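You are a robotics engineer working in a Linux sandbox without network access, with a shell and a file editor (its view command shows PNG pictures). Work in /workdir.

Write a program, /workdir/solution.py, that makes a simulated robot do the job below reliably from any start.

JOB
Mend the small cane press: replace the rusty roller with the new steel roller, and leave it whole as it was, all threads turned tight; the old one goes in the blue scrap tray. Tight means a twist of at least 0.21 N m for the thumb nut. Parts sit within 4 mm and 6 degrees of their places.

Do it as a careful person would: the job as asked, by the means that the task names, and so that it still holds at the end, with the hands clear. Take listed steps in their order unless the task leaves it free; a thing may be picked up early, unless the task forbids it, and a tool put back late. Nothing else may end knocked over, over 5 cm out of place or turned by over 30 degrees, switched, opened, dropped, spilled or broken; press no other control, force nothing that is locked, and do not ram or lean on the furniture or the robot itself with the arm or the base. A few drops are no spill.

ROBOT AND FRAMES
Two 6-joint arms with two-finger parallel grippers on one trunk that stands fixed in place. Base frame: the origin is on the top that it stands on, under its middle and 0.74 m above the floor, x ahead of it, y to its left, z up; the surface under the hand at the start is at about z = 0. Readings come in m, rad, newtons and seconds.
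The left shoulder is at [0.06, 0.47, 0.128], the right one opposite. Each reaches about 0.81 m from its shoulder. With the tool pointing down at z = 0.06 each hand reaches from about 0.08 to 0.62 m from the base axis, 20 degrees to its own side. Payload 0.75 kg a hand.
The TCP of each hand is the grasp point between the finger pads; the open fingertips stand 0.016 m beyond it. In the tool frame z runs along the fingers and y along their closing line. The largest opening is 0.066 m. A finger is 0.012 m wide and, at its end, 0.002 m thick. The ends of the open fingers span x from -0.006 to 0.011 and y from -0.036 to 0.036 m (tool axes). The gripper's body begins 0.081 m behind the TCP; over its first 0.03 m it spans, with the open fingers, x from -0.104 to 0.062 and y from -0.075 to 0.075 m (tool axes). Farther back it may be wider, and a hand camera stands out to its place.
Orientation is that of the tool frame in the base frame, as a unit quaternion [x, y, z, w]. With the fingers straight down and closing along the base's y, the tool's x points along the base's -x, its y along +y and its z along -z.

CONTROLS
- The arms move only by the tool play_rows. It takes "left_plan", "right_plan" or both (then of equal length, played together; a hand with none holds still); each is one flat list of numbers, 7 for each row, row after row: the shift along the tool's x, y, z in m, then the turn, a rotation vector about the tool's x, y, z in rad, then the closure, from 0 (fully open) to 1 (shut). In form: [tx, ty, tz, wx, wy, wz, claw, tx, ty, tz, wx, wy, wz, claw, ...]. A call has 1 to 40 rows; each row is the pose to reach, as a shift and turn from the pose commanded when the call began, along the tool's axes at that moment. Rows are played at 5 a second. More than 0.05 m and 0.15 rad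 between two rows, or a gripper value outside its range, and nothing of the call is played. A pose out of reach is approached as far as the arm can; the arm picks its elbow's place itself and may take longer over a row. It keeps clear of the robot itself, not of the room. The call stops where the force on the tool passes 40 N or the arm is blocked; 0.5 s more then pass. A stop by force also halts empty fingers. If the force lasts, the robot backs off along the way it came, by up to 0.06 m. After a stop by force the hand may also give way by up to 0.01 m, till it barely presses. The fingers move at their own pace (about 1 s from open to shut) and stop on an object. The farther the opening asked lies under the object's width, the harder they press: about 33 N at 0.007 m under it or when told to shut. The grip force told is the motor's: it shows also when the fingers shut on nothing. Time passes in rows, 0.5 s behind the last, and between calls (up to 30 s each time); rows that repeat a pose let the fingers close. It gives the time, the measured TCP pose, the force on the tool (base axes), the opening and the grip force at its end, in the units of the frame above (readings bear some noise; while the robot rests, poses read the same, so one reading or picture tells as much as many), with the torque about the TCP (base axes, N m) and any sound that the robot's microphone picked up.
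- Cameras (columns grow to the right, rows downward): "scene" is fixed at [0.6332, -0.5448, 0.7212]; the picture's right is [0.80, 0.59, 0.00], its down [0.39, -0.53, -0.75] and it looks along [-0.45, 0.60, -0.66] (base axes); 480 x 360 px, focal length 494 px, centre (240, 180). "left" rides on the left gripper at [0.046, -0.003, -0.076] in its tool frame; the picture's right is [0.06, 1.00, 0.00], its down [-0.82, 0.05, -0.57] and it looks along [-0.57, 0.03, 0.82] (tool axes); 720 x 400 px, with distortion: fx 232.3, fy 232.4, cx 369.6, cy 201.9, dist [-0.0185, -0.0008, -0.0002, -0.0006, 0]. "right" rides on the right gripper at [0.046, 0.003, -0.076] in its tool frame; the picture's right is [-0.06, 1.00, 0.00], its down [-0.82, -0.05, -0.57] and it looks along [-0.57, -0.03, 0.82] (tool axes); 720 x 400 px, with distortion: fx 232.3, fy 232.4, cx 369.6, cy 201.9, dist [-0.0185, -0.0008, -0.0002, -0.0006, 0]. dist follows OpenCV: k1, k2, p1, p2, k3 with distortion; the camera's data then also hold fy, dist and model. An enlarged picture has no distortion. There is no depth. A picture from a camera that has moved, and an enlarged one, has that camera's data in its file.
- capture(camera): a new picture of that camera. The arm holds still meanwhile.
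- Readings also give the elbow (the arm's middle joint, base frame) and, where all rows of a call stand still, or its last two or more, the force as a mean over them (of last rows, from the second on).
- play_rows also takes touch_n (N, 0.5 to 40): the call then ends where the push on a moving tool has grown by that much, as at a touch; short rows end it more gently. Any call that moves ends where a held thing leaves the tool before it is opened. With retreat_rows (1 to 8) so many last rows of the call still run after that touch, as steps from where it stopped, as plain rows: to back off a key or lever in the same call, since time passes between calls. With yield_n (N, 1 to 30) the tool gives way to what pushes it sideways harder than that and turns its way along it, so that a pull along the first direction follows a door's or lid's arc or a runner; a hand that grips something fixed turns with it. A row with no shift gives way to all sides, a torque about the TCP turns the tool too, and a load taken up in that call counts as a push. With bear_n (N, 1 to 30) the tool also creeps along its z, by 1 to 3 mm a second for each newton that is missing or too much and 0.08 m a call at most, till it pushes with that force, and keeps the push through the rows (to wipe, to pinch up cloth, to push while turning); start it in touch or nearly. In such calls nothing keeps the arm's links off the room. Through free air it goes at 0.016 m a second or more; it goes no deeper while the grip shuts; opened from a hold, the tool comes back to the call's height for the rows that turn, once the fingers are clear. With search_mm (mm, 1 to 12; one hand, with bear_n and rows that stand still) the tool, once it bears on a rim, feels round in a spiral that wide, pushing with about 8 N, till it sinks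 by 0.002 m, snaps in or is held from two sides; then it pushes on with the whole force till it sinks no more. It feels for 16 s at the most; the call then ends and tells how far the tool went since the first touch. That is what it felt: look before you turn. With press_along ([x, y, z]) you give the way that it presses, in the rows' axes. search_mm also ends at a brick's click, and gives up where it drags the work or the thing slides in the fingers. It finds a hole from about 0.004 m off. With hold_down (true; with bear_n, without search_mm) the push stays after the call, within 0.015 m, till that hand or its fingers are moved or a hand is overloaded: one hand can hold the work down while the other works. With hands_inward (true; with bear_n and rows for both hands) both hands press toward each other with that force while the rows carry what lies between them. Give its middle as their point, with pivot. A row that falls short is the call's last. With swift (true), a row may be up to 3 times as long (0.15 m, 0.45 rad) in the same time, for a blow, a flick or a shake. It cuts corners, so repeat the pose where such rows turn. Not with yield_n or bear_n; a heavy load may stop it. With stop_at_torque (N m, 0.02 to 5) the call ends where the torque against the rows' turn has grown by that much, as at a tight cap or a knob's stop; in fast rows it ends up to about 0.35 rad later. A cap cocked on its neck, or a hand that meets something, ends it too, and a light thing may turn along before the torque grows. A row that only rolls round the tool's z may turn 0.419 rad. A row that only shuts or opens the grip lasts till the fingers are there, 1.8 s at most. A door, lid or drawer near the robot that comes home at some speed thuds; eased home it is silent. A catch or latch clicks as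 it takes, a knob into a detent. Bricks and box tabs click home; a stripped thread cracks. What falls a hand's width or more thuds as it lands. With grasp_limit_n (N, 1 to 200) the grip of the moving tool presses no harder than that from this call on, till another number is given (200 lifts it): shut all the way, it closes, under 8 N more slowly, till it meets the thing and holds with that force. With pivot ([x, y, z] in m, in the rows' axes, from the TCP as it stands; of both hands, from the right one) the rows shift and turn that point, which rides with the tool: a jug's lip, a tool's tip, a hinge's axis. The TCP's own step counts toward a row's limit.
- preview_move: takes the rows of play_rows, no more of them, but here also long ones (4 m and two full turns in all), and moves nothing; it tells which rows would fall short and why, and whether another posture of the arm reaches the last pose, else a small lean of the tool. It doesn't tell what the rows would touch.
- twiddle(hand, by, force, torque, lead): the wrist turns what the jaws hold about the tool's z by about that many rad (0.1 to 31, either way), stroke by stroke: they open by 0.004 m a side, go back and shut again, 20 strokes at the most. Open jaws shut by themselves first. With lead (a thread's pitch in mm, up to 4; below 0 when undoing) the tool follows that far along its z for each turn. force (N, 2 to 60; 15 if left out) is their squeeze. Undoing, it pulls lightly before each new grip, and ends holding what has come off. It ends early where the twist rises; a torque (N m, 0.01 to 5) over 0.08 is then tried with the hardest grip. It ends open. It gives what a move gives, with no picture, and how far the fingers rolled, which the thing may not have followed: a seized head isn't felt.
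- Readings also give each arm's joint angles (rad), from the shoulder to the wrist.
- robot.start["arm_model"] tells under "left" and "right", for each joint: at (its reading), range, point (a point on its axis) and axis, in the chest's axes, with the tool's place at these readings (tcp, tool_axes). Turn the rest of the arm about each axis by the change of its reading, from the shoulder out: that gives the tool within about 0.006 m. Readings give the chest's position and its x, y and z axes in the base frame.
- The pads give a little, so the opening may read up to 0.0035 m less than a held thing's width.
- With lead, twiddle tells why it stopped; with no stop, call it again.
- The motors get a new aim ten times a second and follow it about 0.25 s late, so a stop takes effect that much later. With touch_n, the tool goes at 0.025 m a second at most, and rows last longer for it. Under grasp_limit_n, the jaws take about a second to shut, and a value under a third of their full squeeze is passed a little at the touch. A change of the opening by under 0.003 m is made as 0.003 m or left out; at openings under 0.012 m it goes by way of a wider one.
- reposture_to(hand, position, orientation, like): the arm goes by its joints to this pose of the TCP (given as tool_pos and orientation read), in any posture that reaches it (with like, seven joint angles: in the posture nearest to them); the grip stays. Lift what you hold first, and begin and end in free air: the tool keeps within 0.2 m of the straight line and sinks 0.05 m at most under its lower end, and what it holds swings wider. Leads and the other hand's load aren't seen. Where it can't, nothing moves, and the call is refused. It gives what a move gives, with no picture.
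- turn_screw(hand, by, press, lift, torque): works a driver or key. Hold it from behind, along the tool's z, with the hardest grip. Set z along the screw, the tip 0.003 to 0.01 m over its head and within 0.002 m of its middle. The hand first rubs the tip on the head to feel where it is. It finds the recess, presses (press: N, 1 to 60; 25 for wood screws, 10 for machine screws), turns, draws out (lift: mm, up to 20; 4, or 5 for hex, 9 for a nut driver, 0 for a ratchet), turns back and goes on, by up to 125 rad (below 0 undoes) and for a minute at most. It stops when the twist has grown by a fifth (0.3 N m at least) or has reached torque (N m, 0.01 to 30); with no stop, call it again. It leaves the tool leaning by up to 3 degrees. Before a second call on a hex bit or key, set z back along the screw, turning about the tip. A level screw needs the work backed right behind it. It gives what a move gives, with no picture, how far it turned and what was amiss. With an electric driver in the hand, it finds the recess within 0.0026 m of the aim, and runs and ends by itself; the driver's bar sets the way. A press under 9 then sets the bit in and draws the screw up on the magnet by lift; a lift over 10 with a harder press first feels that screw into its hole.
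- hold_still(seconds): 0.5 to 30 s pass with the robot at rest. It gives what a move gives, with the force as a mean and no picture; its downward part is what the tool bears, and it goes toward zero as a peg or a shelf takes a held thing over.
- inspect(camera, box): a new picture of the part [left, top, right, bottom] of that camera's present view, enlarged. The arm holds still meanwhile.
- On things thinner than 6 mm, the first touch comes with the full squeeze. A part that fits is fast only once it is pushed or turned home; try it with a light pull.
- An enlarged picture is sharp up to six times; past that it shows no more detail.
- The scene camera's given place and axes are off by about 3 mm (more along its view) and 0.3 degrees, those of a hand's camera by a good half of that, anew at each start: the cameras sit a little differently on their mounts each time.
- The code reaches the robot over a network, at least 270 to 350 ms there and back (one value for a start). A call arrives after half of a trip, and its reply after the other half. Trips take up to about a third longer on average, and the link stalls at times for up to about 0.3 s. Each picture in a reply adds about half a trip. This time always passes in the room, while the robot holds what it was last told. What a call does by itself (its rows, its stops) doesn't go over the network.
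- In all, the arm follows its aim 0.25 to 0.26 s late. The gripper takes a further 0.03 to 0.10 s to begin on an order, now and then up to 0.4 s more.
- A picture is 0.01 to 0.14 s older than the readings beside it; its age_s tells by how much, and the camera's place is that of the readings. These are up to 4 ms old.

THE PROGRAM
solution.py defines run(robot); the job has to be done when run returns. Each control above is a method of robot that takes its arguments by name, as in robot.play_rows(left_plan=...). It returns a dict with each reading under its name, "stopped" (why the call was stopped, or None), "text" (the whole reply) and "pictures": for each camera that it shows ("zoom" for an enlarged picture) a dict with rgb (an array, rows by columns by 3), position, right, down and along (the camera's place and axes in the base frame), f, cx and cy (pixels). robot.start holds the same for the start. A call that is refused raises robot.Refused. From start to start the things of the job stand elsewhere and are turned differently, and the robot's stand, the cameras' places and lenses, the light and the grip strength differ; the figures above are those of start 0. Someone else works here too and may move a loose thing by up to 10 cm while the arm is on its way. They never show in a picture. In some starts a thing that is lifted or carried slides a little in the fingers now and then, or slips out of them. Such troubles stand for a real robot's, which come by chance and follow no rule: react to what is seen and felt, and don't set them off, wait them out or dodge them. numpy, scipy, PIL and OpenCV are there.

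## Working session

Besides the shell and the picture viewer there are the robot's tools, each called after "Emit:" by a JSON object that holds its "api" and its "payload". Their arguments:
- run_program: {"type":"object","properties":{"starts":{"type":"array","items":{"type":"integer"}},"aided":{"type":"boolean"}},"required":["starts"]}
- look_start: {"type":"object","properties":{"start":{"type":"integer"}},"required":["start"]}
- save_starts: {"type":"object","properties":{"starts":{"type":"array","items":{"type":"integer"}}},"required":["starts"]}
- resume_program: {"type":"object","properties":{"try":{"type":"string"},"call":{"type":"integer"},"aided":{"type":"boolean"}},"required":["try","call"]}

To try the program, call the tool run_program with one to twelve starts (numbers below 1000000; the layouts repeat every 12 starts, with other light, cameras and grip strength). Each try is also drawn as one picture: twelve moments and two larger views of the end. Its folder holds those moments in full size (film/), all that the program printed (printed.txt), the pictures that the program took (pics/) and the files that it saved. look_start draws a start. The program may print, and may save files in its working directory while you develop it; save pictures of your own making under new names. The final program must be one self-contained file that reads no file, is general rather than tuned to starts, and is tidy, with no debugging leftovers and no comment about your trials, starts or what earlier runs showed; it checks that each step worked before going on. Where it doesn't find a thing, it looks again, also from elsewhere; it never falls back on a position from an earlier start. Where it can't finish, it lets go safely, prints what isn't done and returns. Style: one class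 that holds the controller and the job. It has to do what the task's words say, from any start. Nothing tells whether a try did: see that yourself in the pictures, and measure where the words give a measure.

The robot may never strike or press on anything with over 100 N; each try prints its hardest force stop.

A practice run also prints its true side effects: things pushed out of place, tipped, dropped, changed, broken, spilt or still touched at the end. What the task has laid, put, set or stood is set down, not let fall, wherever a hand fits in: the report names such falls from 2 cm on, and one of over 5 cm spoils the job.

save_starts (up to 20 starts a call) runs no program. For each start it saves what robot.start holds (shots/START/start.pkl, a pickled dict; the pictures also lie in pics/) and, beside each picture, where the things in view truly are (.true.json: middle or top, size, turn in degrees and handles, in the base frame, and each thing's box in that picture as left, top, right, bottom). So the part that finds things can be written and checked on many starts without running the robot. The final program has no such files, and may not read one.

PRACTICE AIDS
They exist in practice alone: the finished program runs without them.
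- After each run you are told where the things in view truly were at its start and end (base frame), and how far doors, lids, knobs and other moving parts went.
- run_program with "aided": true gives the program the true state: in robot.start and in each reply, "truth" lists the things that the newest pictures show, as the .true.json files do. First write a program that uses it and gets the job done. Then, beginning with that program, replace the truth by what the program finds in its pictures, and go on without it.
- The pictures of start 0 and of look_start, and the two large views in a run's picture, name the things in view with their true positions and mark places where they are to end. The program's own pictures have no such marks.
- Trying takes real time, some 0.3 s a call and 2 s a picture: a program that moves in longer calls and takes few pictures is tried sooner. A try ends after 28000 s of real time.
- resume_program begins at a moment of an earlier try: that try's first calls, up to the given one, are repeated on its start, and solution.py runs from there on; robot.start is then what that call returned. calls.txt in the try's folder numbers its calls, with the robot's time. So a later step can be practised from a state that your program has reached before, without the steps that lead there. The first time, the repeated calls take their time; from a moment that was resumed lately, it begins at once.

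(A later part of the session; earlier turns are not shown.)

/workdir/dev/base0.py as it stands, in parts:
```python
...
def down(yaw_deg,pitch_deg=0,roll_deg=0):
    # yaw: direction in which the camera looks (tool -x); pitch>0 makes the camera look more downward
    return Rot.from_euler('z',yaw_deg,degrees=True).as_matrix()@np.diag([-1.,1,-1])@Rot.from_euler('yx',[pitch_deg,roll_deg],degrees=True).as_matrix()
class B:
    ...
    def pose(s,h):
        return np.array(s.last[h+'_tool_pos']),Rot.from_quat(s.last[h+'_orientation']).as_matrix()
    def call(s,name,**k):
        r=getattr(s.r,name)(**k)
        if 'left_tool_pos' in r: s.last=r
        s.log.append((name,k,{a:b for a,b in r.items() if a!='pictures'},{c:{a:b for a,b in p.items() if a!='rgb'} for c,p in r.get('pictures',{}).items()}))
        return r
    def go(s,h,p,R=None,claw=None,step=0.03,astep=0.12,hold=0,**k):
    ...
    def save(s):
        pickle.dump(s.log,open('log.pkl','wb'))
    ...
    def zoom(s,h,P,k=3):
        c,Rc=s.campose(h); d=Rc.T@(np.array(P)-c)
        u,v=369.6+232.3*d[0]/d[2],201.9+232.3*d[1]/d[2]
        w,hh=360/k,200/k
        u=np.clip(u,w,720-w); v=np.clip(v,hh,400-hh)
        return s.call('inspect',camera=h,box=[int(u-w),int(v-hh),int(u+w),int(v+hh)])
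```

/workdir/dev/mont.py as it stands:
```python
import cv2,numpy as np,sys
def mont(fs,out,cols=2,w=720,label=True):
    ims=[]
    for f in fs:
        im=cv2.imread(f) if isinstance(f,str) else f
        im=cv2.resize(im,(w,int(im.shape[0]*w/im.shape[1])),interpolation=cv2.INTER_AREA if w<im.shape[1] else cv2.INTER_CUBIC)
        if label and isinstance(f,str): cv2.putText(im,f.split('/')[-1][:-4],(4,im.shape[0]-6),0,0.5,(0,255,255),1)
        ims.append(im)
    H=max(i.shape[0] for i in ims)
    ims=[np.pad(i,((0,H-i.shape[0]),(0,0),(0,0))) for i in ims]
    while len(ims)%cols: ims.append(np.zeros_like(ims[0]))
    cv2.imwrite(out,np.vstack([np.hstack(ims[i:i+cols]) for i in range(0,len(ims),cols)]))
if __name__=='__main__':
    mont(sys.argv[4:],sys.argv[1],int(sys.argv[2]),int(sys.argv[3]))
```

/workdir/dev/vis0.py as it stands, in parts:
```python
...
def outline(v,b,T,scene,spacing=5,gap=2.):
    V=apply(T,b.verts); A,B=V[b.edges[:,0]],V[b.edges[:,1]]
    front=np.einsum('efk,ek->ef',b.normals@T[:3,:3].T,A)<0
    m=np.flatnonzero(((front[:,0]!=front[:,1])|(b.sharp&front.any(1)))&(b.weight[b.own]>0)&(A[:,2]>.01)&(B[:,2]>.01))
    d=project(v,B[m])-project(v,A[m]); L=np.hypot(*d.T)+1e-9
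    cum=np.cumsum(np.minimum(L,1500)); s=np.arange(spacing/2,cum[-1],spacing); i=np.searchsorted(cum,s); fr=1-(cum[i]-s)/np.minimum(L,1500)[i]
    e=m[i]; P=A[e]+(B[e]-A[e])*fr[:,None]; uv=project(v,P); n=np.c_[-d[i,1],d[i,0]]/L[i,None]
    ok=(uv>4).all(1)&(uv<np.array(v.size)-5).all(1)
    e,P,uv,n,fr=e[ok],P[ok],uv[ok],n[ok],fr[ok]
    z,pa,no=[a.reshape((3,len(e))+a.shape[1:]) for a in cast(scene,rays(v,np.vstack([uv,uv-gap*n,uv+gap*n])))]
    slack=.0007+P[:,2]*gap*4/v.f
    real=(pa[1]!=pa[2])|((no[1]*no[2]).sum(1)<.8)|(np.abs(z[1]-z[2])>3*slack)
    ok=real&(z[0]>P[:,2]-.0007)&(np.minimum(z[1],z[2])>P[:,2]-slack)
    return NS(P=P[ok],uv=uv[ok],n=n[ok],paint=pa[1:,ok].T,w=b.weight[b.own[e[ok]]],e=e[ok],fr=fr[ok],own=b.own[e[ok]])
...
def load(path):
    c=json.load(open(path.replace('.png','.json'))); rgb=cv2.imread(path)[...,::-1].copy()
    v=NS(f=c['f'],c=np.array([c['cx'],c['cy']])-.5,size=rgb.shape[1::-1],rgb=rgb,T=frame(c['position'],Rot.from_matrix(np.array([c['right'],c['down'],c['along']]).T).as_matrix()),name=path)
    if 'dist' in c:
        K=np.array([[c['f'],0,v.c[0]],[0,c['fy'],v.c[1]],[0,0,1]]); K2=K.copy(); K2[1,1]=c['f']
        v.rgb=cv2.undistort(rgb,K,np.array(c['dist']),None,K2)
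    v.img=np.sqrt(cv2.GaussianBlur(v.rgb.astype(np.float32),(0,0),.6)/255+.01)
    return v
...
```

View /workdir/pics/m.png

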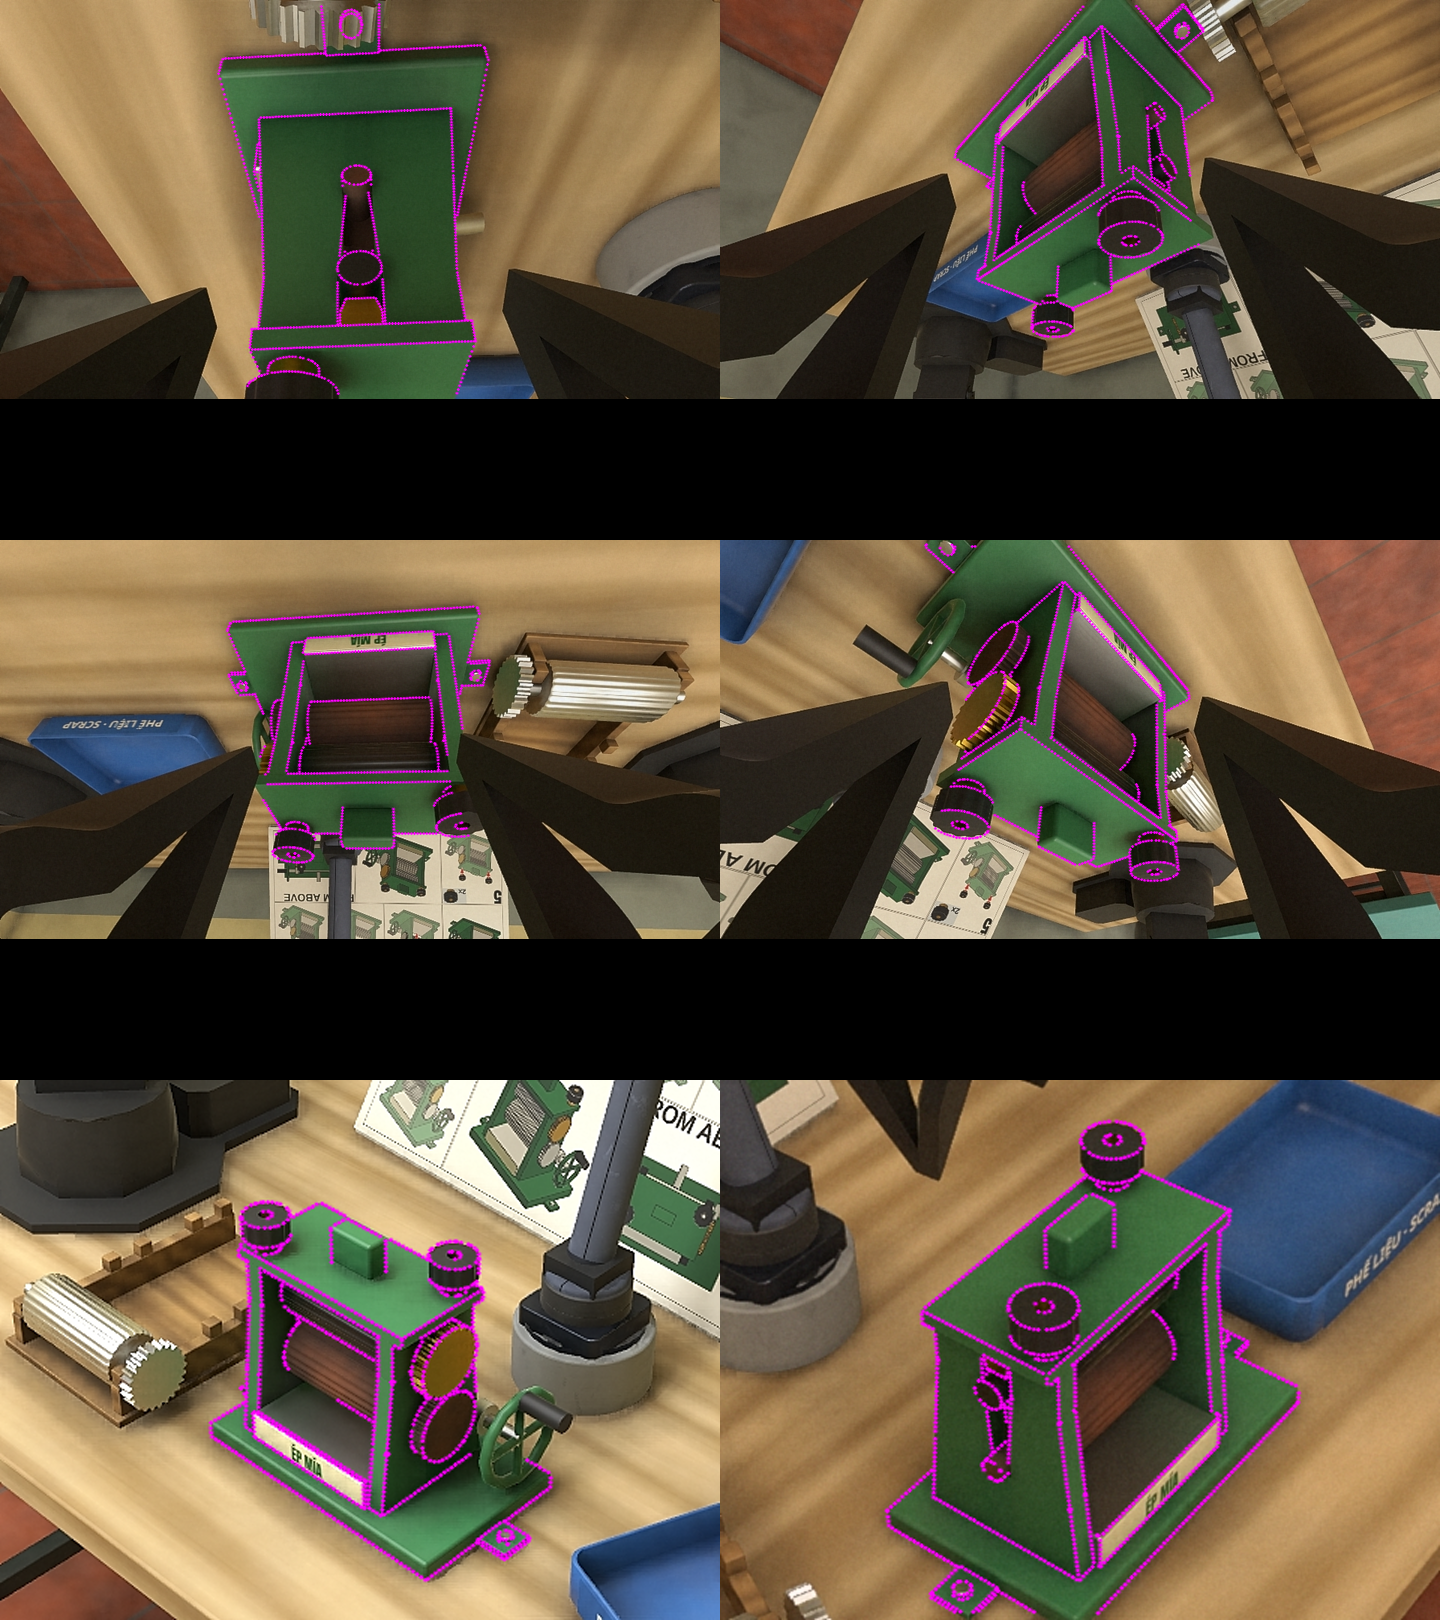

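```bash
cd /workdir; cat > dev/a_core.py <<'EOF'
"""Mend the cane press: swap the rusty roller for the new one and close the press again."""
from types import SimpleNamespace as Record

import cv2
import numpy as np
from scipy.spatial import ConvexHull
from scipy.spatial.transform import Rotation

MM, DEG = 1e-3, np.pi / 180


# ---------------------------------------------------------------- poses (4 x 4) and twists (shift, rotation vector)

def frame(position=(0, 0, 0), axes=None):
    pose = np.eye(4)
    pose[:3, 3] = position
    if axes is not None:
        pose[:3, :3] = axes
    return pose


def turn(axis, angle):
    return frame(axes=Rotation.from_euler(axis, angle).as_matrix())


def shift(x=0.0, y=0.0, z=0.0):
    return frame((x, y, z))


def inverse(pose):
    return frame(-pose[:3, :3].T @ pose[:3, 3], pose[:3, :3].T)


def apply(pose, points):
    return np.asarray(points) @ pose[:3, :3].T + pose[:3, 3]


def from_twist(twist):
    return frame(twist[:3], Rotation.from_rotvec(twist[3:]).as_matrix())


def to_twist(pose):
    return np.r_[pose[:3, 3], Rotation.from_matrix(pose[:3, :3]).as_rotvec()]


def heading(pose):
    return np.arctan2(pose[1, 0], pose[0, 0])


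def adjoint(pose):
    axes = pose[:3, :3]
    return np.block([[axes, np.cross(pose[:3, 3], axes.T).T], [np.zeros((3, 3)), axes]])


def spread(pose, millimetres, degrees):
    """Covariance of a pose that is unsure by so much along and about its own axes."""
    root = adjoint(pose) * np.r_[np.ones(3) * millimetres * MM, np.ones(3) * degrees * DEG]
    return root @ root.T


def carry(pose, covariance):
    return adjoint(pose) @ covariance @ adjoint(pose).T


# ---------------------------------------------------------------- shapes, as unions of convex solids given in mm

GREEN, DARK, BLUE, RUST, BRASS, STEEL, WOOD, PLAIN = range(8)


def box(x0, x1, y0, y1, z0, z1, radius=0):
    bevel = ((1, 0.414, 0.414), (0.414, 1, 0.414), (0.414, 0.414, 1)) if radius else ((0, 0, 0),)
    return np.array([(x + sx * radius * (a - 1), y + sy * radius * (b - 1), z + sz * radius * (c - 1))
                     for x, sx in ((x0, -1), (x1, 1)) for y, sy in ((y0, -1), (y1, 1))
                     for z, sz in ((z0, -1), (z1, 1)) for a, b, c in bevel], float)


def rod(axis, centre, radius, start, end, sides=20):
    angle = np.arange(sides) * 2 * np.pi / sides
    ring = np.c_[np.cos(angle), np.sin(angle)] * radius * 2 / (1 + np.cos(np.pi / sides)) + centre
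    return np.vstack([np.insert(ring, axis, a, 1) for a in (start, end)])


def slab(outline_xz, y0, y1):
    return np.array([(x, y, z) for x, z in outline_xz for y in (y0, y1)], float)


def shape(solids):
    """Planes and edges of (points, paint, weight of its edges) solids; one of weight 0 only hides."""
    planes, edges, normals, owner, corners = [], [], [], [], []
    for index, (points, _, _) in enumerate(solids):
        hull = ConvexHull(np.asarray(points) * MM)
        faces, first = hull.equations, sum(map(len, corners))
        planes.append(faces[np.unique(np.round(faces, 5) + 0.0, axis=0, return_index=True)[1]])
        for i, (triangle, neighbours) in enumerate(zip(hull.simplices, hull.neighbors)):
            for corner, j in enumerate(neighbours):
                if j > i and faces[i, :3] @ faces[j, :3] < 0.9999:
                    edges.append(np.delete(triangle, corner) + first)
                    normals.append((faces[i, :3], faces[j, :3]))
                    owner.append(index)
        corners.append(hull.points)
    normals = np.array(normals)
    return Record(planes=np.vstack(planes), starts=np.cumsum([0] + [len(p) for p in planes[:-1]]), solids=corners,
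                  corners=np.vstack(corners), edges=np.array(edges), normals=normals, owner=np.array(owner),
                  sharp=(normals[:, 0] * normals[:, 1]).sum(1) < 0.66, paint=np.array([s[1] for s in solids]),
                  weight=np.array([s[2] for s in solids], float))

EOF
cat > dev/c_vision.py <<'EOF'

# ---------------------------------------------------------------- finding a shape in a picture

def ramp(value, low, high):
    return np.clip((value - low) / (high - low), 0, 1)


def make_view(picture):
    """A picture without distortion, with its camera and one map for each telling paint."""
    rgb = np.asarray(picture["rgb"], np.float32) / 255
    axes = np.array([picture["right"], picture["down"], picture["along"]], float).T
    colour = cv2.GaussianBlur(rgb, (0, 0), 0.6)
    red, green, blue = np.moveaxis(np.log(cv2.GaussianBlur(rgb, (0, 0), 1.0) + 0.04), 2, 0)
    is_green = ramp(green - np.maximum(red, blue), 0.04, 0.24)
    is_blue = ramp(blue - np.maximum(red, green), 0.10, 0.30)
    level = np.maximum(red, green) - np.percentile(red, 85)
    is_dark = ramp(-level, 0.45, 0.85) * (1 - is_green) * (1 - is_blue)
    is_rust = ramp(-level, 0.2, 0.6) * ramp(red - green, 0.2, 0.35)
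    return Record(f=picture["f"], centre=np.array([picture["cx"], picture["cy"]]) - 0.5, size=np.array(rgb.shape[1::-1]),
                  pose=frame(picture["position"], Rotation.from_matrix(axes).as_matrix()), tone=np.sqrt(colour + 0.01),
                  cues=np.dstack([is_green, is_dark, is_blue, is_rust]).astype(np.float32), rgb=picture["rgb"])


def project(view, points):
    return points[..., :2] / np.maximum(points[..., 2:], 1e-3) * view.f + view.centre


def rays(view, pixels):
    return np.concatenate([(pixels - view.centre) / view.f, np.ones(pixels.shape[:-1] + (1,))], -1)


def sample(image, pixels):
    pixels = pixels.astype(np.float32)
    return cv2.remap(image, pixels[..., 0], pixels[..., 1], cv2.INTER_LINEAR, borderMode=cv2.BORDER_REPLICATE)


def cast(scene, directions):
    """Depth, paint and normal of what each ray meets first among (shape, pose in the camera)."""
    depth, paint, normal = np.full(len(directions), 9.0), np.full(len(directions), -1), np.zeros((len(directions), 3))
    for body, pose in scene:
        normals = body.planes[:, :3] @ pose[:3, :3].T
        slope = (directions @ normals.T).astype(np.float32)
        slope[slope == 0] = 1e-9
        reach = (normals @ pose[:3, 3] - body.planes[:, 3]).astype(np.float32) / slope
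        entries = np.where(slope < 0, reach, -9)
        enter = np.maximum.reduceat(entries, body.starts, 1)
        enter[(enter > np.minimum.reduceat(np.where(slope > 0, reach, 9), body.starts, 1)) | (enter < 0)] = 9
        first = enter.min(1)
        hit = first < depth
        depth[hit], paint[hit] = first[hit], body.paint[enter[hit].argmin(1)]
        normal[hit] = normals[np.abs(entries[hit] - first[hit, None]).argmin(1)]
    return depth, paint, normal


def outline(view, body, pose, others=(), count=500):
    """Points on the visible edges of a shape, with their normals in the picture and the paint on both sides."""
    corners = apply(pose, body.corners)
    a, b = corners[body.edges[:, 0]], corners[body.edges[:, 1]]
    front = np.einsum("efk,ek->ef", body.normals @ pose[:3, :3].T, a) < 0
    drawn = (front[:, 0] != front[:, 1]) | (body.sharp & front.any(1))
    drawn &= (body.weight[body.owner] > 0) & (a[:, 2] > 0.01) & (b[:, 2] > 0.01)
    if not drawn.any():
        return None
    a, b, weight = a[drawn], b[drawn], body.weight[body.owner[drawn]]
    along = project(view, b) - project(view, a)
    length = np.hypot(*along.T) + 1e-9
    run = np.cumsum(np.minimum(length, 900))
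    step = np.clip(run[-1] / (2 * count), 1.5, 4000 / count)
    marks = np.arange(0, run[-1], step)
    edge = np.searchsorted(run, marks)
    points = b[edge] + (a - b)[edge] * ((run[edge] - marks) / np.minimum(length, 900)[edge])[:, None]
    pixels = project(view, points)
    inside = (pixels > 3).all(1) & (pixels < view.size - 4).all(1)
    edge, points, pixels = edge[inside], points[inside], pixels[inside]
    normal = np.c_[-along[edge, 1], along[edge, 0]] / length[edge, None]
    probes = np.vstack([pixels, pixels - 2 * normal, pixels + 2 * normal])
    depth, paint, facing = (x.reshape((3, len(edge)) + x.shape[1:])
                            for x in cast([(body, pose), *others], rays(view, probes)))
    slack = 0.0007 + points[:, 2] * 8 / view.f
    seen = (paint[1] != paint[2]) | ((facing[1] * facing[2]).sum(1) < 0.8) | (np.abs(depth[1] - depth[2]) > 3 * slack)
    seen &= (depth[0] > points[:, 2] - 0.0007) & (np.minimum(depth[1], depth[2]) > points[:, 2] - slack)
    if seen.sum() < 12:
        return None
    sign = (paint[2, seen, None] == np.arange(4)) * 1.0 - (paint[1, seen, None] == np.arange(4))
    plain = np.where(paint[1, seen] == paint[2, seen], 0.4, 1.0)
    return Record(points=points[seen], pixels=pixels[seen], normal=normal[seen], sign=sign, step=step,
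                  weight=weight[edge[seen]] * plain)


def normal_jacobian(view, points, normal):
    """Pixels by which points move along their normals for each twist of the shape in the camera's frame."""
    slope = np.c_[normal, -(normal * points[:, :2]).sum(1) / points[:, 2]] * view.f / points[:, 2:]
    return np.c_[slope, np.cross(points, slope)]


def contrast(tone_step, cue_step, sign):
    """From 0 to 1: how much a step in the picture looks like the edge that is expected there."""
    plain = np.minimum(np.linalg.norm(tone_step, axis=-1) / 0.12, 1)
    told = np.clip((cue_step * sign).sum(-1) * 1.5, -0.3, 1)
    return np.where(sign.any(-1), 0.35 * plain + 0.65 * told, 0.7 * plain)


def search(view, edges, covariance, tries=2500):
    """The twist within the covariance that lays the edges best on the picture, by a beam search from coarse to fine."""
    random = np.random.default_rng(1)
    rows = np.vstack([normal_jacobian(view, edges.points, np.tile(n, (len(edges.points), 1))) for n in np.eye(2)])
    motion = rows.T @ rows / len(rows)
    stiffness = np.linalg.inv(covariance)
    reach = np.sqrt(np.trace(motion @ covariance))
    extent = np.sqrt(np.linalg.eigvalsh(np.cov(edges.pixels.T))[0])
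    scale = float(np.clip(min(reach / 2.5, extent / 2.5), 1.2, 10))
    twists = np.vstack([np.zeros(6), random.normal(size=(tries, 6)) @ np.linalg.cholesky(covariance).T * 1.2])
    while True:
        tone, cues = (cv2.GaussianBlur(m, (0, 0), 0.6 * scale) for m in (view.tone, view.cues))
        root = np.linalg.cholesky(np.linalg.inv(stiffness + 3 * motion / scale ** 2))
        for _ in range(3):
            moved = edges.points @ Rotation.from_rotvec(twists[:, 3:]).as_matrix().transpose(0, 2, 1)
            pixels = project(view, moved + twists[:, None, :3])
            before, behind = pixels - scale * edges.normal, pixels + scale * edges.normal
            score = contrast(sample(tone, behind) - sample(tone, before), sample(cues, behind) - sample(cues, before),
                             edges.sign) @ edges.weight / edges.weight.sum()
            score -= 0.004 * np.einsum("ki,ij,kj->k", twists, stiffness, twists)
            beam = []
            for twist in twists[np.argsort(-score)[:300]]:
                if len(beam) < 12 and all((twist - b) @ motion @ (twist - b) > (0.5 * scale) ** 2 for b in beam):
                    beam.append(twist)
            parents = np.repeat(beam, np.r_[100, 50, np.full(10, 25)][:len(beam)], 0)
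            twists = np.vstack([beam, parents + random.normal(size=parents.shape) @ root.T])
        if scale < 1.6:
            return beam[0]
        scale /= 1.6


def match(view, edges, reach):
    """For each edge point, how far along its normal the picture's edge lies, and how clear that is."""
    offsets = np.arange(-reach - 2, reach + 3)
    tangent = edges.normal[:, ::-1] * (1, -1)
    lines = [edges.pixels[:, None] + offsets[:, None] * edges.normal[:, None] + s * tangent[:, None] for s in (-1.5, 0, 1.5)]
    tone, cues = (sum(sample(m, line) for line in lines) / 3 for m in (view.tone, view.cues))
    slope = np.linalg.norm(tone[:, 2:] - tone[:, :-2], axis=2)
    middle = slope[:, 1:-1]
    told = np.clip(((cues[:, 4:] - cues[:, :-4]) * edges.sign[:, None]).sum(2) * 1.5, -0.3, 1)
    merit = ((middle >= slope[:, :-2]) & (middle > slope[:, 2:])) * np.minimum(middle, 0.15) ** 0.7 * (0.4 + told)
    merit *= np.exp(-0.5 * (offsets[2:-2] / (0.6 * reach)) ** 2)
    index, best = np.arange(len(merit)), merit.argmax(1)
    left, peak, right = (slope[index, best + k] for k in range(3))
    offset = offsets[best + 2] + 0.5 * (left - right) / np.minimum(left - 2 * peak + right, -1e-6)
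    clear = ramp(peak, 0.012, 0.06) * (merit[index, best] > 0)
    return np.where(clear > 0, offset, 0), clear


def locate(view, body, guess, covariance, others=(), tries=2500):
    """Pose of a shape in the camera's frame near a guess, with its covariance and the share of edges that fit."""
    edges = outline(view, body, guess, others, 160)
    if edges is None:
        return None
    pose = from_twist(search(view, edges, covariance, tries)) @ guess
    stiffness = np.linalg.inv(covariance)
    for reach in (5, 3, 2, 2):
        edges = outline(view, body, pose, others)
        if edges is None:
            return None
        offset, clear = match(view, edges, reach)
        rows, strayed, step = normal_jacobian(view, edges.points, edges.normal), to_twist(pose @ inverse(guess)), np.zeros(6)
        for _ in range(4):
            miss = offset - rows @ step
            weight = edges.weight * clear / (1 + (miss / (0.35 * reach)) ** 2) ** 2 * min(edges.step / 6, 1)
            information = rows.T @ (rows * weight[:, None])
            step = np.linalg.solve(information + stiffness, rows.T @ (weight * offset) - stiffness @ strayed)
        pose = from_twist(step) @ pose
    fit = (edges.weight * ramp(clear, 0, 0.5) * (np.abs(miss) < 0.8)).sum() / edges.weight.sum()
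    return Record(pose=pose, information=information / 4, covariance=np.linalg.inv(information / 4 + stiffness), fit=fit,
                  length=edges.weight.sum() * edges.step, edges=edges)

EOF
cat > dev/b_models.py <<'EOF'

def press_solids():
    """The frame of the press: z up from the table, y along the rollers toward the hand wheel."""
    solids = [(box(-60, 60, -85, 115, 0, 12, 2), GREEN, 1), (box(47.6, 49.6, -51.4, 51.4, 13, 35.4), PLAIN, 1),
              (box(-49.6, 47.6, -51.4, 51.4, 12, 35.3), PLAIN, 0), (rod(1, (-34, 55), 30, 94, 104, 12), GREEN, 0),
              (rod(1, (-34, 55), 9, 60, 100, 8), STEEL, 0), (rod(1, (-20, 72), 8, 100, 136, 8), DARK, 0),
              (box(-12, 12, -107, -85, 0, 3), GREEN, 1), (box(-12, 12, 115, 137, 0, 3), GREEN, 1),
              (rod(2, (0, -97), 4.5, 3, 6, 12), STEEL, 1), (rod(2, (0, 127), 4.5, 3, 6, 12), STEEL, 1)]
    for side in (1, -1):
        faces = (52 * side, 64 * side)
        solids += [(slab([(-46, 12), (46, 12), (41.3, 60), (-41.3, 60)], *faces), GREEN, 1)]
        for s in (1, -1):
            solids += [(slab([(6.4 * s, 60), (41.3 * s, 60), (36 * s, 114), (6.4 * s, 114)], *faces), GREEN, 1),
                       (slab([(8.4 * s, 114), (36 * s, 114), (36 * s, 142), (8.4 * s, 142)], *faces), GREEN, 1)]
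    return solids


def roller_solids(journal, paint, gear_paint):
    return [(rod(1, (0, 0), 22, -49, 49, 24), paint, 1), (rod(1, (0, 0), journal, -70.6, 68.8, 16), paint, 1),
            (rod(1, (0, 0), 24, 68.8, 78.2), gear_paint, 0.3)]


def bridge_solids():
    """The origin is the middle of the plate's upper face."""
    tongue = [(-5.4, -25.3), (5.4, -25.3), (7.7, -19), (-7.7, -19), (7.7, -8), (-7.7, -8)]
    return [(box(-36, 36, -72, 72, -8, 0), GREEN, 1), (box(-7.8, 7.8, -17.8, 17.8, -3, 26, 2.9), GREEN, 1),
            (slab(tongue, 52, 64), BRASS, 1), (slab(tongue, -64, -52), BRASS, 1)]


def nut_solids():
    """The origin is the middle of the hub's foot."""
    return [(rod(2, (0, 0), 15, 9.3, 24), DARK, 0.5), (rod(2, (0, 0), 8.7, 0, 9.3), BRASS, 0.5),
            (rod(2, (0, 0), 4.2, 23, 24.05), PLAIN, 1)]


def moved(solids, x, y, z):
    return [(p + (x, y, z), paint, w) for p, paint, w in solids]


def fingers(gap):
    return shape([(np.array([(x, s * (gap / MM / 2 - 1.5 + y), z) for z, xs, ys in ((18, (-7, 8), (0, 6)), (-65, (-20, 24), (0, 50)))
                             for x in xs for y in ys]), DARK, 0) for s in (1, -1)])


WHOLE = shape(press_solids() + moved(roller_solids(6, RUST, RUST), 0, 0, 66) + moved(roller_solids(8, DARK, BRASS), 0, 0, 116)
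              + moved(bridge_solids(), 0, 0, 150) + moved(nut_solids(), 24, -58, 150) + moved(nut_solids(), -24, 58, 150))
EOF
cat > dev/util.py <<'EOF'
import sys, json, pickle, glob, time
sys.path.insert(0,'/workdir/dev')
from mont import mont
for _f in ('a_core','b_models','c_vision'): exec(open(f'/workdir/dev/{_f}.py').read())
np.set_printoptions(precision=2,suppress=True,linewidth=170)
def load(path):
    c=json.load(open(path.replace('.png','.json'))); rgb=cv2.imread(path)[...,::-1].copy()
    if 'dist' in c:
        K=np.array([[c['f'],0,c['cx']-.5],[0,c['fy'],c['cy']-.5],[0,0,1]]); K2=K.copy(); K2[1,1]=c['f']
        rgb=cv2.undistort(rgb,K,np.array(c['dist']),None,K2)
    c['rgb']=rgb; return make_view(c)
def draw(v,outs,k=1,cols=((255,0,255),(0,255,255),(255,255,0),(255,0,0),(255,255,255))):
    im=cv2.resize(np.asarray(v.rgb),None,fx=k,fy=k,interpolation=cv2.INTER_CUBIC)[...,::-1].copy()
    for j,o in enumerate(outs):
        if o is None: continue
        for u in o.pixels: cv2.circle(im,tuple(np.round(((u+.5)*k-.5)*16).astype(int)),int(12*k**.5),cols[j%len(cols)],-1,cv2.LINE_AA,4)
    return im
def mount(h):
    sg=-1 if h=='left' else 1
    R=np.array([[-0.0585*sg,0.9983,0],[-0.8205,-0.048*sg,-0.5696],[-0.5686,-0.0333*sg,0.8219]]).T
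    return frame([0.0462,0.003*sg,-0.076],Rotation.from_matrix(R).as_matrix())
def tool(r,h): return frame(r[h+'_tool_pos'],Rotation.from_quat(r[h+'_orientation']).as_matrix())
def show(x): return f'{x[:3]*1000} {np.degrees(x[3:])}'
def delta(A,B):
    """A relative to B, base axes"""
    return np.r_[A[:3,3]-B[:3,3],Rotation.from_matrix(A[:3,:3]@B[:3,:3].T).as_rotvec()]
EOF
cat > dev/t1.py <<'EOF'
from util import *
ims=[]
for f in sorted(glob.glob('runs/004_start10/pics/0*t.png'))[2:]:
    h='left' if 'left' in f else 'right'; v=load(f); t=time.time()
    P=shift(.17,-.05,0)
    r=locate(v,WHOLE,inverse(v.pose)@P,spread(np.eye(4),6,3),[(fingers(.066),inverse(mount(h)))])
    C=P@inverse(r.pose); print(f[-13:],'fit %.2f len %d t %.1f'%(r.fit,r.length,time.time()-t),show(delta(C@inverse(mount(h)),v.pose@inverse(mount(h)))),'sd',show(np.sqrt(np.diag(r.covariance))))
for i in range(12):
    v=load(f'shots/{i}/pics/000_scene.png'); c=[t for t in json.load(open(f'shots/{i}/pics/000_scene.true.json'))['things'] if t['name']=='press bridge'][0]['centre']
    P=shift(c[0],c[1],0); G=inverse(v.pose)@P@shift(.02,-.02)@turn('z',.2)
    r=locate(v,WHOLE,G,spread(G,(25,25,3),(.3,.3,15)))
    print(i,'fit %.2f'%r.fit,show(delta(v.pose@r.pose,P)))
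EOF
cd /workdir; PYTHONPATH=dev python3 dev/t1.py
```

```text
Traceback (most recent call last):
  File "/workdir/dev/t1.py", line 1, in <module>
    from util import *
  File "/workdir/dev/util.py", line 3, in <module>
    from mont import mont
  File "/workdir/dev/mont.py", line 1, in <module>
    import cv2,numpy as np,sys
ModuleNotFoundError: No module named 'cv2'
```

```bash
cd /workdir; echo $PYTHONPATH; python3 dev/t1.py
```

```text
004_right.png fit 0.82 len 884 t 0.2 [-0.56 -2.32  5.18] [ 0.89  1.53 -0.63] sd [1.78 1.28 1.3 ] [0.27 0.41 0.27]
006_right.png fit 0.82 len 940 t 0.2 [-1.07 -2.16  5.19] [ 0.94  1.55 -0.72] sd [1.03 0.81 0.79] [0.2  0.31 0.21]
008_right.png fit 0.82 len 726 t 0.2 [-1.48 -1.93  5.3 ] [ 0.88  1.2  -0.79] sd [1.97 1.57 0.6 ] [0.55 0.6  0.52]
011_right.png fit 0.85 len 790 t 0.2 [-0.99 -2.    4.79] [ 1.01  1.38 -0.72] sd [1.37 1.1  0.72] [0.27 0.42 0.26]
013_right.png fit 0.77 len 1443 t 0.2 [-1.92 -1.45  4.49] [ 0.79  1.29 -1.12] sd [0.88 0.63 0.49] [0.19 0.27 0.21]
015_right.png fit 0.78 len 1550 t 0.2 [-1.02 -1.68  4.37] [ 0.87  1.26 -1.23] sd [1.07 0.9  0.42] [0.28 0.36 0.2 ]
018_right.png fit 0.84 len 1423 t 0.2 [-0.6  -0.58  4.49] [ 0.95  0.72 -0.89] sd [1.16 1.07 0.81] [0.24 0.26 0.22]
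020_right.png fit 0.82 len 1397 t 0.2 [0.15 0.71 5.37] [ 1.07  0.67 -0.61] sd [2.11 1.13 0.67] [0.25 0.49 0.27]
022_right.png fit 0.79 len 1604 t 0.2 [0.2  1.08 4.81] [ 1.07  0.69 -0.86] sd [2.03 0.92 0.46] [0.24 0.46 0.35]
/027_left.png fit 0.76 len 872 t 0.2 [1.09 2.22 1.65] [ 0.12  0.62 -0.44] sd [1.76 1.38 1.12] [0.31 0.43 0.27]
/029_left.png fit 0.76 len 927 t 0.2 [1.94 1.5  1.79] [ 0.29  0.88 -0.64] sd [0.99 0.85 0.7 ] [0.23 0.32 0.21]
/031_left.png fit 0.76 len 1068 t 0.2 [0.7  2.64 2.54] [0.23 0.8  0.01] sd [1.47 1.21 0.54] [0.37 0.4  0.35]
/034_left.png fit 0.82 len 1446 t 0.3 [1.83 1.47 2.35] [ 0.03  0.73 -0.4 ] sd [1.23 1.1  0.66] [0.24 0.27 0.2 ]
0 fit 0.85 [-0.16 -0.09 -1.71] [0.08 0.   0.01]
1 fit 0.76 [ 1.64  0.34 -1.51] [-0.07 -0.01 -0.27]
2 fit 0.79 [ 6.11 -4.85 -1.3 ] [-0.09 -0.05 -0.27]
3 fit 0.71 [ 5.47  6.9  -0.67] [-0.02  0.02  0.14]
4 fit 0.81 [-0.77  2.15 -0.58] [-0.08 -0.02 -0.3 ]
5 fit 0.81 [-12.46   2.16   2.4 ] [ 0.08 -0.01  0.59]
6 fit 0.80 [ 3.47  2.85 -3.53] [0.06 0.03 0.34]
7 fit 0.84 [-3.68 -1.21 -3.02] [-0.01  0.04 -0.14]
8 fit 0.83 [  3.9  -12.63  -1.58] [-0.04  0.01  0.49]
9 fit 0.74 [ 3.02  3.47 -1.08] [-0.03 -0.02  0.1 ]
10 fit 0.80 [-3.63 -6.35  0.2 ] [-0.08  0.02 -0.08]
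11 fit 0.79 [-3.18 -2.73 -0.87] [-0.08  0.04 -0.17]
```

```bash
cd /workdir; cat dev/base0.py > solution.py; cat >> solution.py <<'EOF'
def run(robot):
    b=B(robot)
    T={t['name']:t for t in robot.start['truth']}
    c=np.array(T['press bridge']['centre'])
    b.go('left',[0.25,0.3,0.32],down(-45))
    for h,s in (('right',1),('left',-1)):
        p=c+[0,-0.075*s,0.05]; R=down(90*s)
        b.go(h,p+[0,0,0.05],R)
        for ax in range(6):
            for sg in (1,-1):
                d=np.zeros(6); d[ax]=sg
                b.go(h,p+d[:3]*0.018,Rot.from_rotvec(d[3:]*0.12).as_matrix()@R)
                b.go(h,p,R,step=0.01,astep=0.06)
                b.zoom(h,c+[0,-0.03*s,-0.03],1.4)
        if h=='right':
            for ax in range(3):
                for k in list(range(1,9))+list(range(7,-9,-1))+list(range(-7,1)):
                    d=np.zeros(3); d[ax]=k*0.0015
                    b.go(h,p+d,R)
            b.call('hold_still',seconds=5)
        for off,yaw,pit in (([0,-0.08*s,0.16],90*s,0),([0.06,-0.06*s,0.08],130*s,0),([-0.04,-0.08*s,0.08],60*s,0),([0,-0.14*s,0.02],90*s,-20),([0,-0.03*s,0.1],90*s,20),([0.1,-0.02*s,0.07],165*s,0),([-0.03,-0.03*s,0.09],20*s,10)):
            b.go(h,c+off,down(yaw,pit)); b.zoom(h,c+[0,0,-0.05],1.5)
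        b.go(h,[0.3,-0.3*s,0.25],down(70*s))
        b.go(h,[0.25,-0.12*s-0.02,0.08+0.1],down(90*s,-10) if 0 else down(70*s,20))
        for cl in (0,0.3,0.6,0.85,1.0,0):
            b.go(h,b.cmd[h][0],claw=cl,hold=6)
            b.call('inspect',camera=h,box=[0,0,720,400])
            b.call('inspect',camera=h,box=[250,120,490,253])
        b.go(h,[0.3,-0.3*s,0.3],down(70*s))
    pickle.dump({k:v for k,v in robot.start.items() if k!='pictures'},open('start.pkl','wb'))
    b.save()
EOF
```

```text
(no output)
```

Emit:
{"api": "run_program", "payload": {"starts": [9,7], "aided": true}}

```text
start 9: the program ran to its end; ended at 290 s after 242 calls; force stops 0; side effects: none; picture: runs/006_start9/film.png
truly, at the start (base frame, m): new steel roller middle [0.222, -0.238, 0.036], turned 83.0 degrees; dark top roller middle [0.22, -0.047, 0.116], turned 90.0 degrees; press bridge middle [0.22, -0.05, 0.15], turned 90.0 degrees; thumb nut middle [0.244, -0.108, 0.162], turned 90.0 degrees; thumb nut middle [0.196, 0.008, 0.162], turned 90.0 degrees; rusty roller middle [0.22, -0.047, 0.066], turned 90.0 degrees; roller rest middle [0.144, -0.234, 0.021], turned 83.0 degrees; blue scrap tray middle [0.122, 0.238, 0.018], turned 89.0 degrees
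truly, at the end (base frame, m): new steel roller middle [0.222, -0.238, 0.036], turned 83.0 degrees; dark top roller middle [0.22, -0.047, 0.116], turned 90.0 degrees; press bridge middle [0.22, -0.05, 0.15], turned 90.0 degrees; thumb nut middle [0.244, -0.108, 0.162], turned 90.0 degrees; thumb nut middle [0.196, 0.008, 0.162], turned 90.0 degrees; rusty roller middle [0.22, -0.047, 0.066], turned 90.0 degrees; blue scrap tray middle [0.122, 0.238, 0.018], turned 89.0 degrees; roller rest middle [0.144, -0.234, 0.021], turned 83.0 degrees
 [4.1, -12.5, 12.5] gap 0.066 None []
left t 229.4 to [0.22  0.025 0.2  ] err [ 0.3 -1.3 -3.6] [ 1.1  0.5 -0.6] F [2.0, -11.5, 13.3] gap 0.066 None []
left t 230.6 to [0.22  0.025 0.2  ] err [ 0.1  0.8 -4.1] [ 0.6 -0.7 -0.1] F [-6.5, 15.9, -6.7] gap 0.066 None []
left t 232.2 to [0.22  0.025 0.2  ] err [ 0.6  0.5 -3.8] [ 0.9 -0.5 -0.2] F [0.5, -1.1, 2.0] gap 0.066 None []
left t 233.6 to [0.22  0.025 0.2  ] err [ 0.1  0.5 -3.9] [ 0.9 -0.2  0.2] F [-2.1, 7.7, -2.3] gap 0.066 None []
left t 235.1 to [0.22  0.025 0.2  ] err [ 0.2  0.5 -3.9] [ 0.9 -0.3  0.4] F [-2.2, 5.9, -2.3] gap 0.066 None []
left t 236.4 to [0.22  0.025 0.2  ] err [ 0.7  0.2 -4. ] [ 0.9 -0.6 -0.3] F [1.1, -2.3, 3.5] gap 0.066 None []
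left t 238.6 to [0.22 0.03 0.31] err [-1.   1.8 -4. ] [ 0.9 -0.4  0.3] F [-6.6, 16.0, -11.4] gap 0.066 None []
left t 241.1 to [0.28 0.01 0.23] err [-1.   2.6  1.5] [ 0.3 -0.4  0.4] F [3.1, -3.5, 6.0] gap 0.066 None []
left t 244.6 to [0.18 0.03 0.23] err [  1.1  -3.2 -16.1] [ 2.5  0.  -0.3] F [3.8, -18.3, 5.9] gap 0.066 None []
left t 247.2 to [0.22 0.09 0.17] err [-0.1  0.6 -9.6] [ 2.2 -0.   0.3] F [5.0, -11.4, 2.3] gap 0.066 None []
left t 249.6 to [ 0.22 -0.02  0.25] err [ -0.6  25.9 -22.7] [-8.9 -0.4  0.1] F [-4.4, 17.1, -7.2] gap 0.066 None []
left t 253.4 to [ 0.32 -0.03  0.22] err [  0.4  20.7 -34.8] [-7.7  0.3  0.2] F [10.3, -18.2, 7.2] gap 0.066 None []
left t 259.2 to [ 0.19 -0.02  0.24] err [  3.3  23.6 -38.3] [-7.4  0.1  0. ] F [7.7, -18.7, 5.7] gap 0.066 None []
left t 262.9 to [0.3  0.3  0.25] err [ -1.5  23.2 -75. ] [-8.8  0.7 -0.1] F [8.3, -3.5, 3.9] gap 0.066 None []
left t 265.4 to [0.25 0.1  0.18] err [ -1.   19.3 -41.5] [-9.1 -0.4 -0.1] F [-5.9, 11.4, -3.6] gap 0.066 None []
left t 267.6 to [0.25 0.1  0.18] err [ -0.8  17.8 -41.6] [-9.1 -0.4 -0.1] F [-5.8, 9.7, -3.1] gap 0.066 None []
left t 271.4 to [0.25 0.1  0.18] err [ -0.6  17.3 -41.2] [-9.3 -0.4 -0.1] F [-3.9, 9.2, -2.6] gap 0.0461 None []
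left t 275.0 to [0.25 0.1  0.18] err [ -0.6  17.  -41. ] [-9.3 -0.4 -0.1] F [-1.9, 3.4, -0.5] gap 0.0259 None []
left t 278.4 to [0.25 0.1  0.18] err [ -0.6  17.  -41.1] [-9.3 -0.4 -0.1] F [-1.5, 2.9, 0.0] gap 0.0101 None []
left t 281.9 to [0.25 0.1  0.18] err [ -0.6  16.9 -41.2] [-9.1 -0.4 -0.1] F [-2.0, 3.7, 0.3] gap 0.0 None []
left t 285.9 to [0.25 0.1  0.18] err [ -0.5  16.8 -41.3] [-9.1 -0.4 -0.1] F [-2.2, 3.0, -0.6] gap 0.066 None []
left t 289.4 to [0.3 0.3 0.3] err [  2.1  26.2 -77.3] [-8.8  0.2 -0.3] F [8.1, -4.5, 3.5] gap 0.066 None []

start 7: the program ran to its end; ended at 302 s after 242 calls; force stops 0; side effects: none; picture: runs/006_start7/film.png
truly, at the start (base frame, m): new steel roller middle [0.25, -0.265, 0.036], turned 74.0 degrees; dark top roller middle [0.17, 0.003, 0.116], turned 90.0 degrees; press bridge middle [0.17, 0.0, 0.15], turned 90.0 degrees; thumb nut middle [0.194, -0.058, 0.162], turned 90.0 degrees; thumb nut middle [0.146, 0.058, 0.162], turned 90.0 degrees; rusty roller middle [0.17, 0.003, 0.066], turned 90.0 degrees; blue scrap tray inside top [0.209, 0.265, 0.004], turned 85.0 degrees; blue scrap tray middle [0.209, 0.265, 0.018], turned 85.0 degrees; roller rest middle [0.174, -0.248, 0.021], turned 74.0 degrees
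truly, at the end (base frame, m): new steel roller middle [0.25, -0.265, 0.036], turned 74.0 degrees; dark top roller middle [0.17, 0.003, 0.116], turned 90.0 degrees; press bridge middle [0.17, 0.0, 0.15], turned 90.0 degrees; thumb nut middle [0.194, -0.058, 0.162], turned 90.0 degrees; rusty roller middle [0.17, 0.003, 0.066], turned 90.0 degrees; blue scrap tray inside top [0.209, 0.265, 0.004], turned 85.0 degrees; blue scrap tray middle [0.209, 0.265, 0.018], turned 85.0 degrees; roller rest middle [0.174, -0.248, 0.021], turned 74.0 degrees
r [ 1.2 -0.7 -3.5] [ 0.6  0.2 -0.2] F [3.6, -11.2, 4.3] gap 0.066 None []
left t 238.7 to [0.17  0.075 0.2  ] err [ 0.8 -1.4 -7.5] [ 1.2  0.5 -0.1] F [3.2, -13.4, 3.8] gap 0.066 None []
left t 240.1 to [0.17  0.075 0.2  ] err [-0.4  1.  -3.4] [ 0.6 -0.4 -0. ] F [-2.5, 6.2, -4.9] gap 0.066 None []
left t 241.9 to [0.17  0.075 0.2  ] err [-0.5  1.  -2.3] [ 0.4 -0.2 -0.2] F [-1.4, 1.7, -2.9] gap 0.066 None []
left t 243.2 to [0.17  0.075 0.2  ] err [-0.4  0.9 -2.1] [ 0.4 -0.2  0.6] F [-1.0, 2.2, -2.5] gap 0.066 None []
left t 244.8 to [0.17  0.075 0.2  ] err [-0.4  0.8 -1.8] [ 0.4 -0.3  0.4] F [0.6, -1.1, -0.5] gap 0.066 None []
left t 246.1 to [0.17  0.075 0.2  ] err [-0.1  0.6 -1.8] [ 0.3 -0.3 -0.2] F [0.2, 0.1, -1.6] gap 0.066 None []
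left t 248.5 to [0.17 0.08 0.31] err [-0.8  1.2  2.9] [-0.2 -0.4  0.2] F [-3.9, 13.5, -10.5] gap 0.066 None []
left t 251.2 to [0.23 0.06 0.23] err [-2.4  2.4  7.9] [-0.4 -0.6  0.1] F [0.4, -1.8, 4.8] gap 0.066 None []
left t 254.9 to [0.13 0.08 0.23] err [ 1.8 -3.3 -5.9] [ 1.1 -0.2 -0.3] F [3.4, -13.3, 5.1] gap 0.066 None []
left t 257.5 to [0.17 0.14 0.17] err [-1.  -1.7 -3. ] [ 0.9 -0.4  0.2] F [3.7, -9.6, 1.9] gap 0.066 None []
left t 260.4 to [0.17 0.03 0.25] err [-1.3  7.8 -3.7] [-2.7 -0.1  0.1] F [-3.7, 21.7, -10.5] gap 0.066 None []
left t 264.2 to [0.27 0.02 0.22] err [ -0.1   3.  -16.6] [-1.3  0.4  0.3] F [3.7, -8.3, 0.8] gap 0.066 None []
left t 270.1 to [0.14 0.03 0.24] err [  2.    3.5 -15.9] [-1.  -0.3 -0.3] F [5.1, -17.7, 6.0] gap 0.066 None []
left t 274.0 to [0.3  0.3  0.25] err [  1.9   4.  -21.3] [-2.5  0.8  0. ] F [8.1, -5.8, 4.2] gap 0.066 None []
left t 276.5 to [0.25 0.1  0.18] err [ 0.4  6.9 -6.1] [-3.  -0.2  0.2] F [-5.7, 12.2, -5.2] gap 0.066 None []
left t 278.8 to [0.25 0.1  0.18] err [ 0.6  5.8 -5.4] [-3.  -0.2  0.2] F [-5.0, 12.4, -3.8] gap 0.066 None []
left t 282.4 to [0.25 0.1  0.18] err [ 0.2  5.2 -5.6] [-3.2 -0.2  0.1] F [-1.8, 5.1, -0.8] gap 0.046 None []
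left t 286.2 to [0.25 0.1  0.18] err [ 0.   5.5 -5.4] [-2.7 -0.1 -0. ] F [-5.8, 12.0, -3.8] gap 0.026 None []
left t 289.9 to [0.25 0.1  0.18] err [-0.3  4.9 -5.4] [-2.8 -0.2 -0. ] F [-2.4, 5.7, -1.1] gap 0.0099 None []
left t 293.5 to [0.25 0.1  0.18] err [-0.2  4.7 -5.5] [-2.8 -0.2 -0. ] F [-3.6, 8.2, -2.0] gap 0.0 None []
left t 297.8 to [0.25 0.1  0.18] err [ 0.3  4.3 -5.3] [-2.8 -0.2 -0. ] F [-2.4, 5.2, 0.1] gap 0.0656 None []
left t 301.4 to [0.3 0.3 0.3] err [  2.5   5.9 -20.1] [-2.5  0.6  0. ] F [7.6, -5.7, 5.6] gap 0.0656 None []
```

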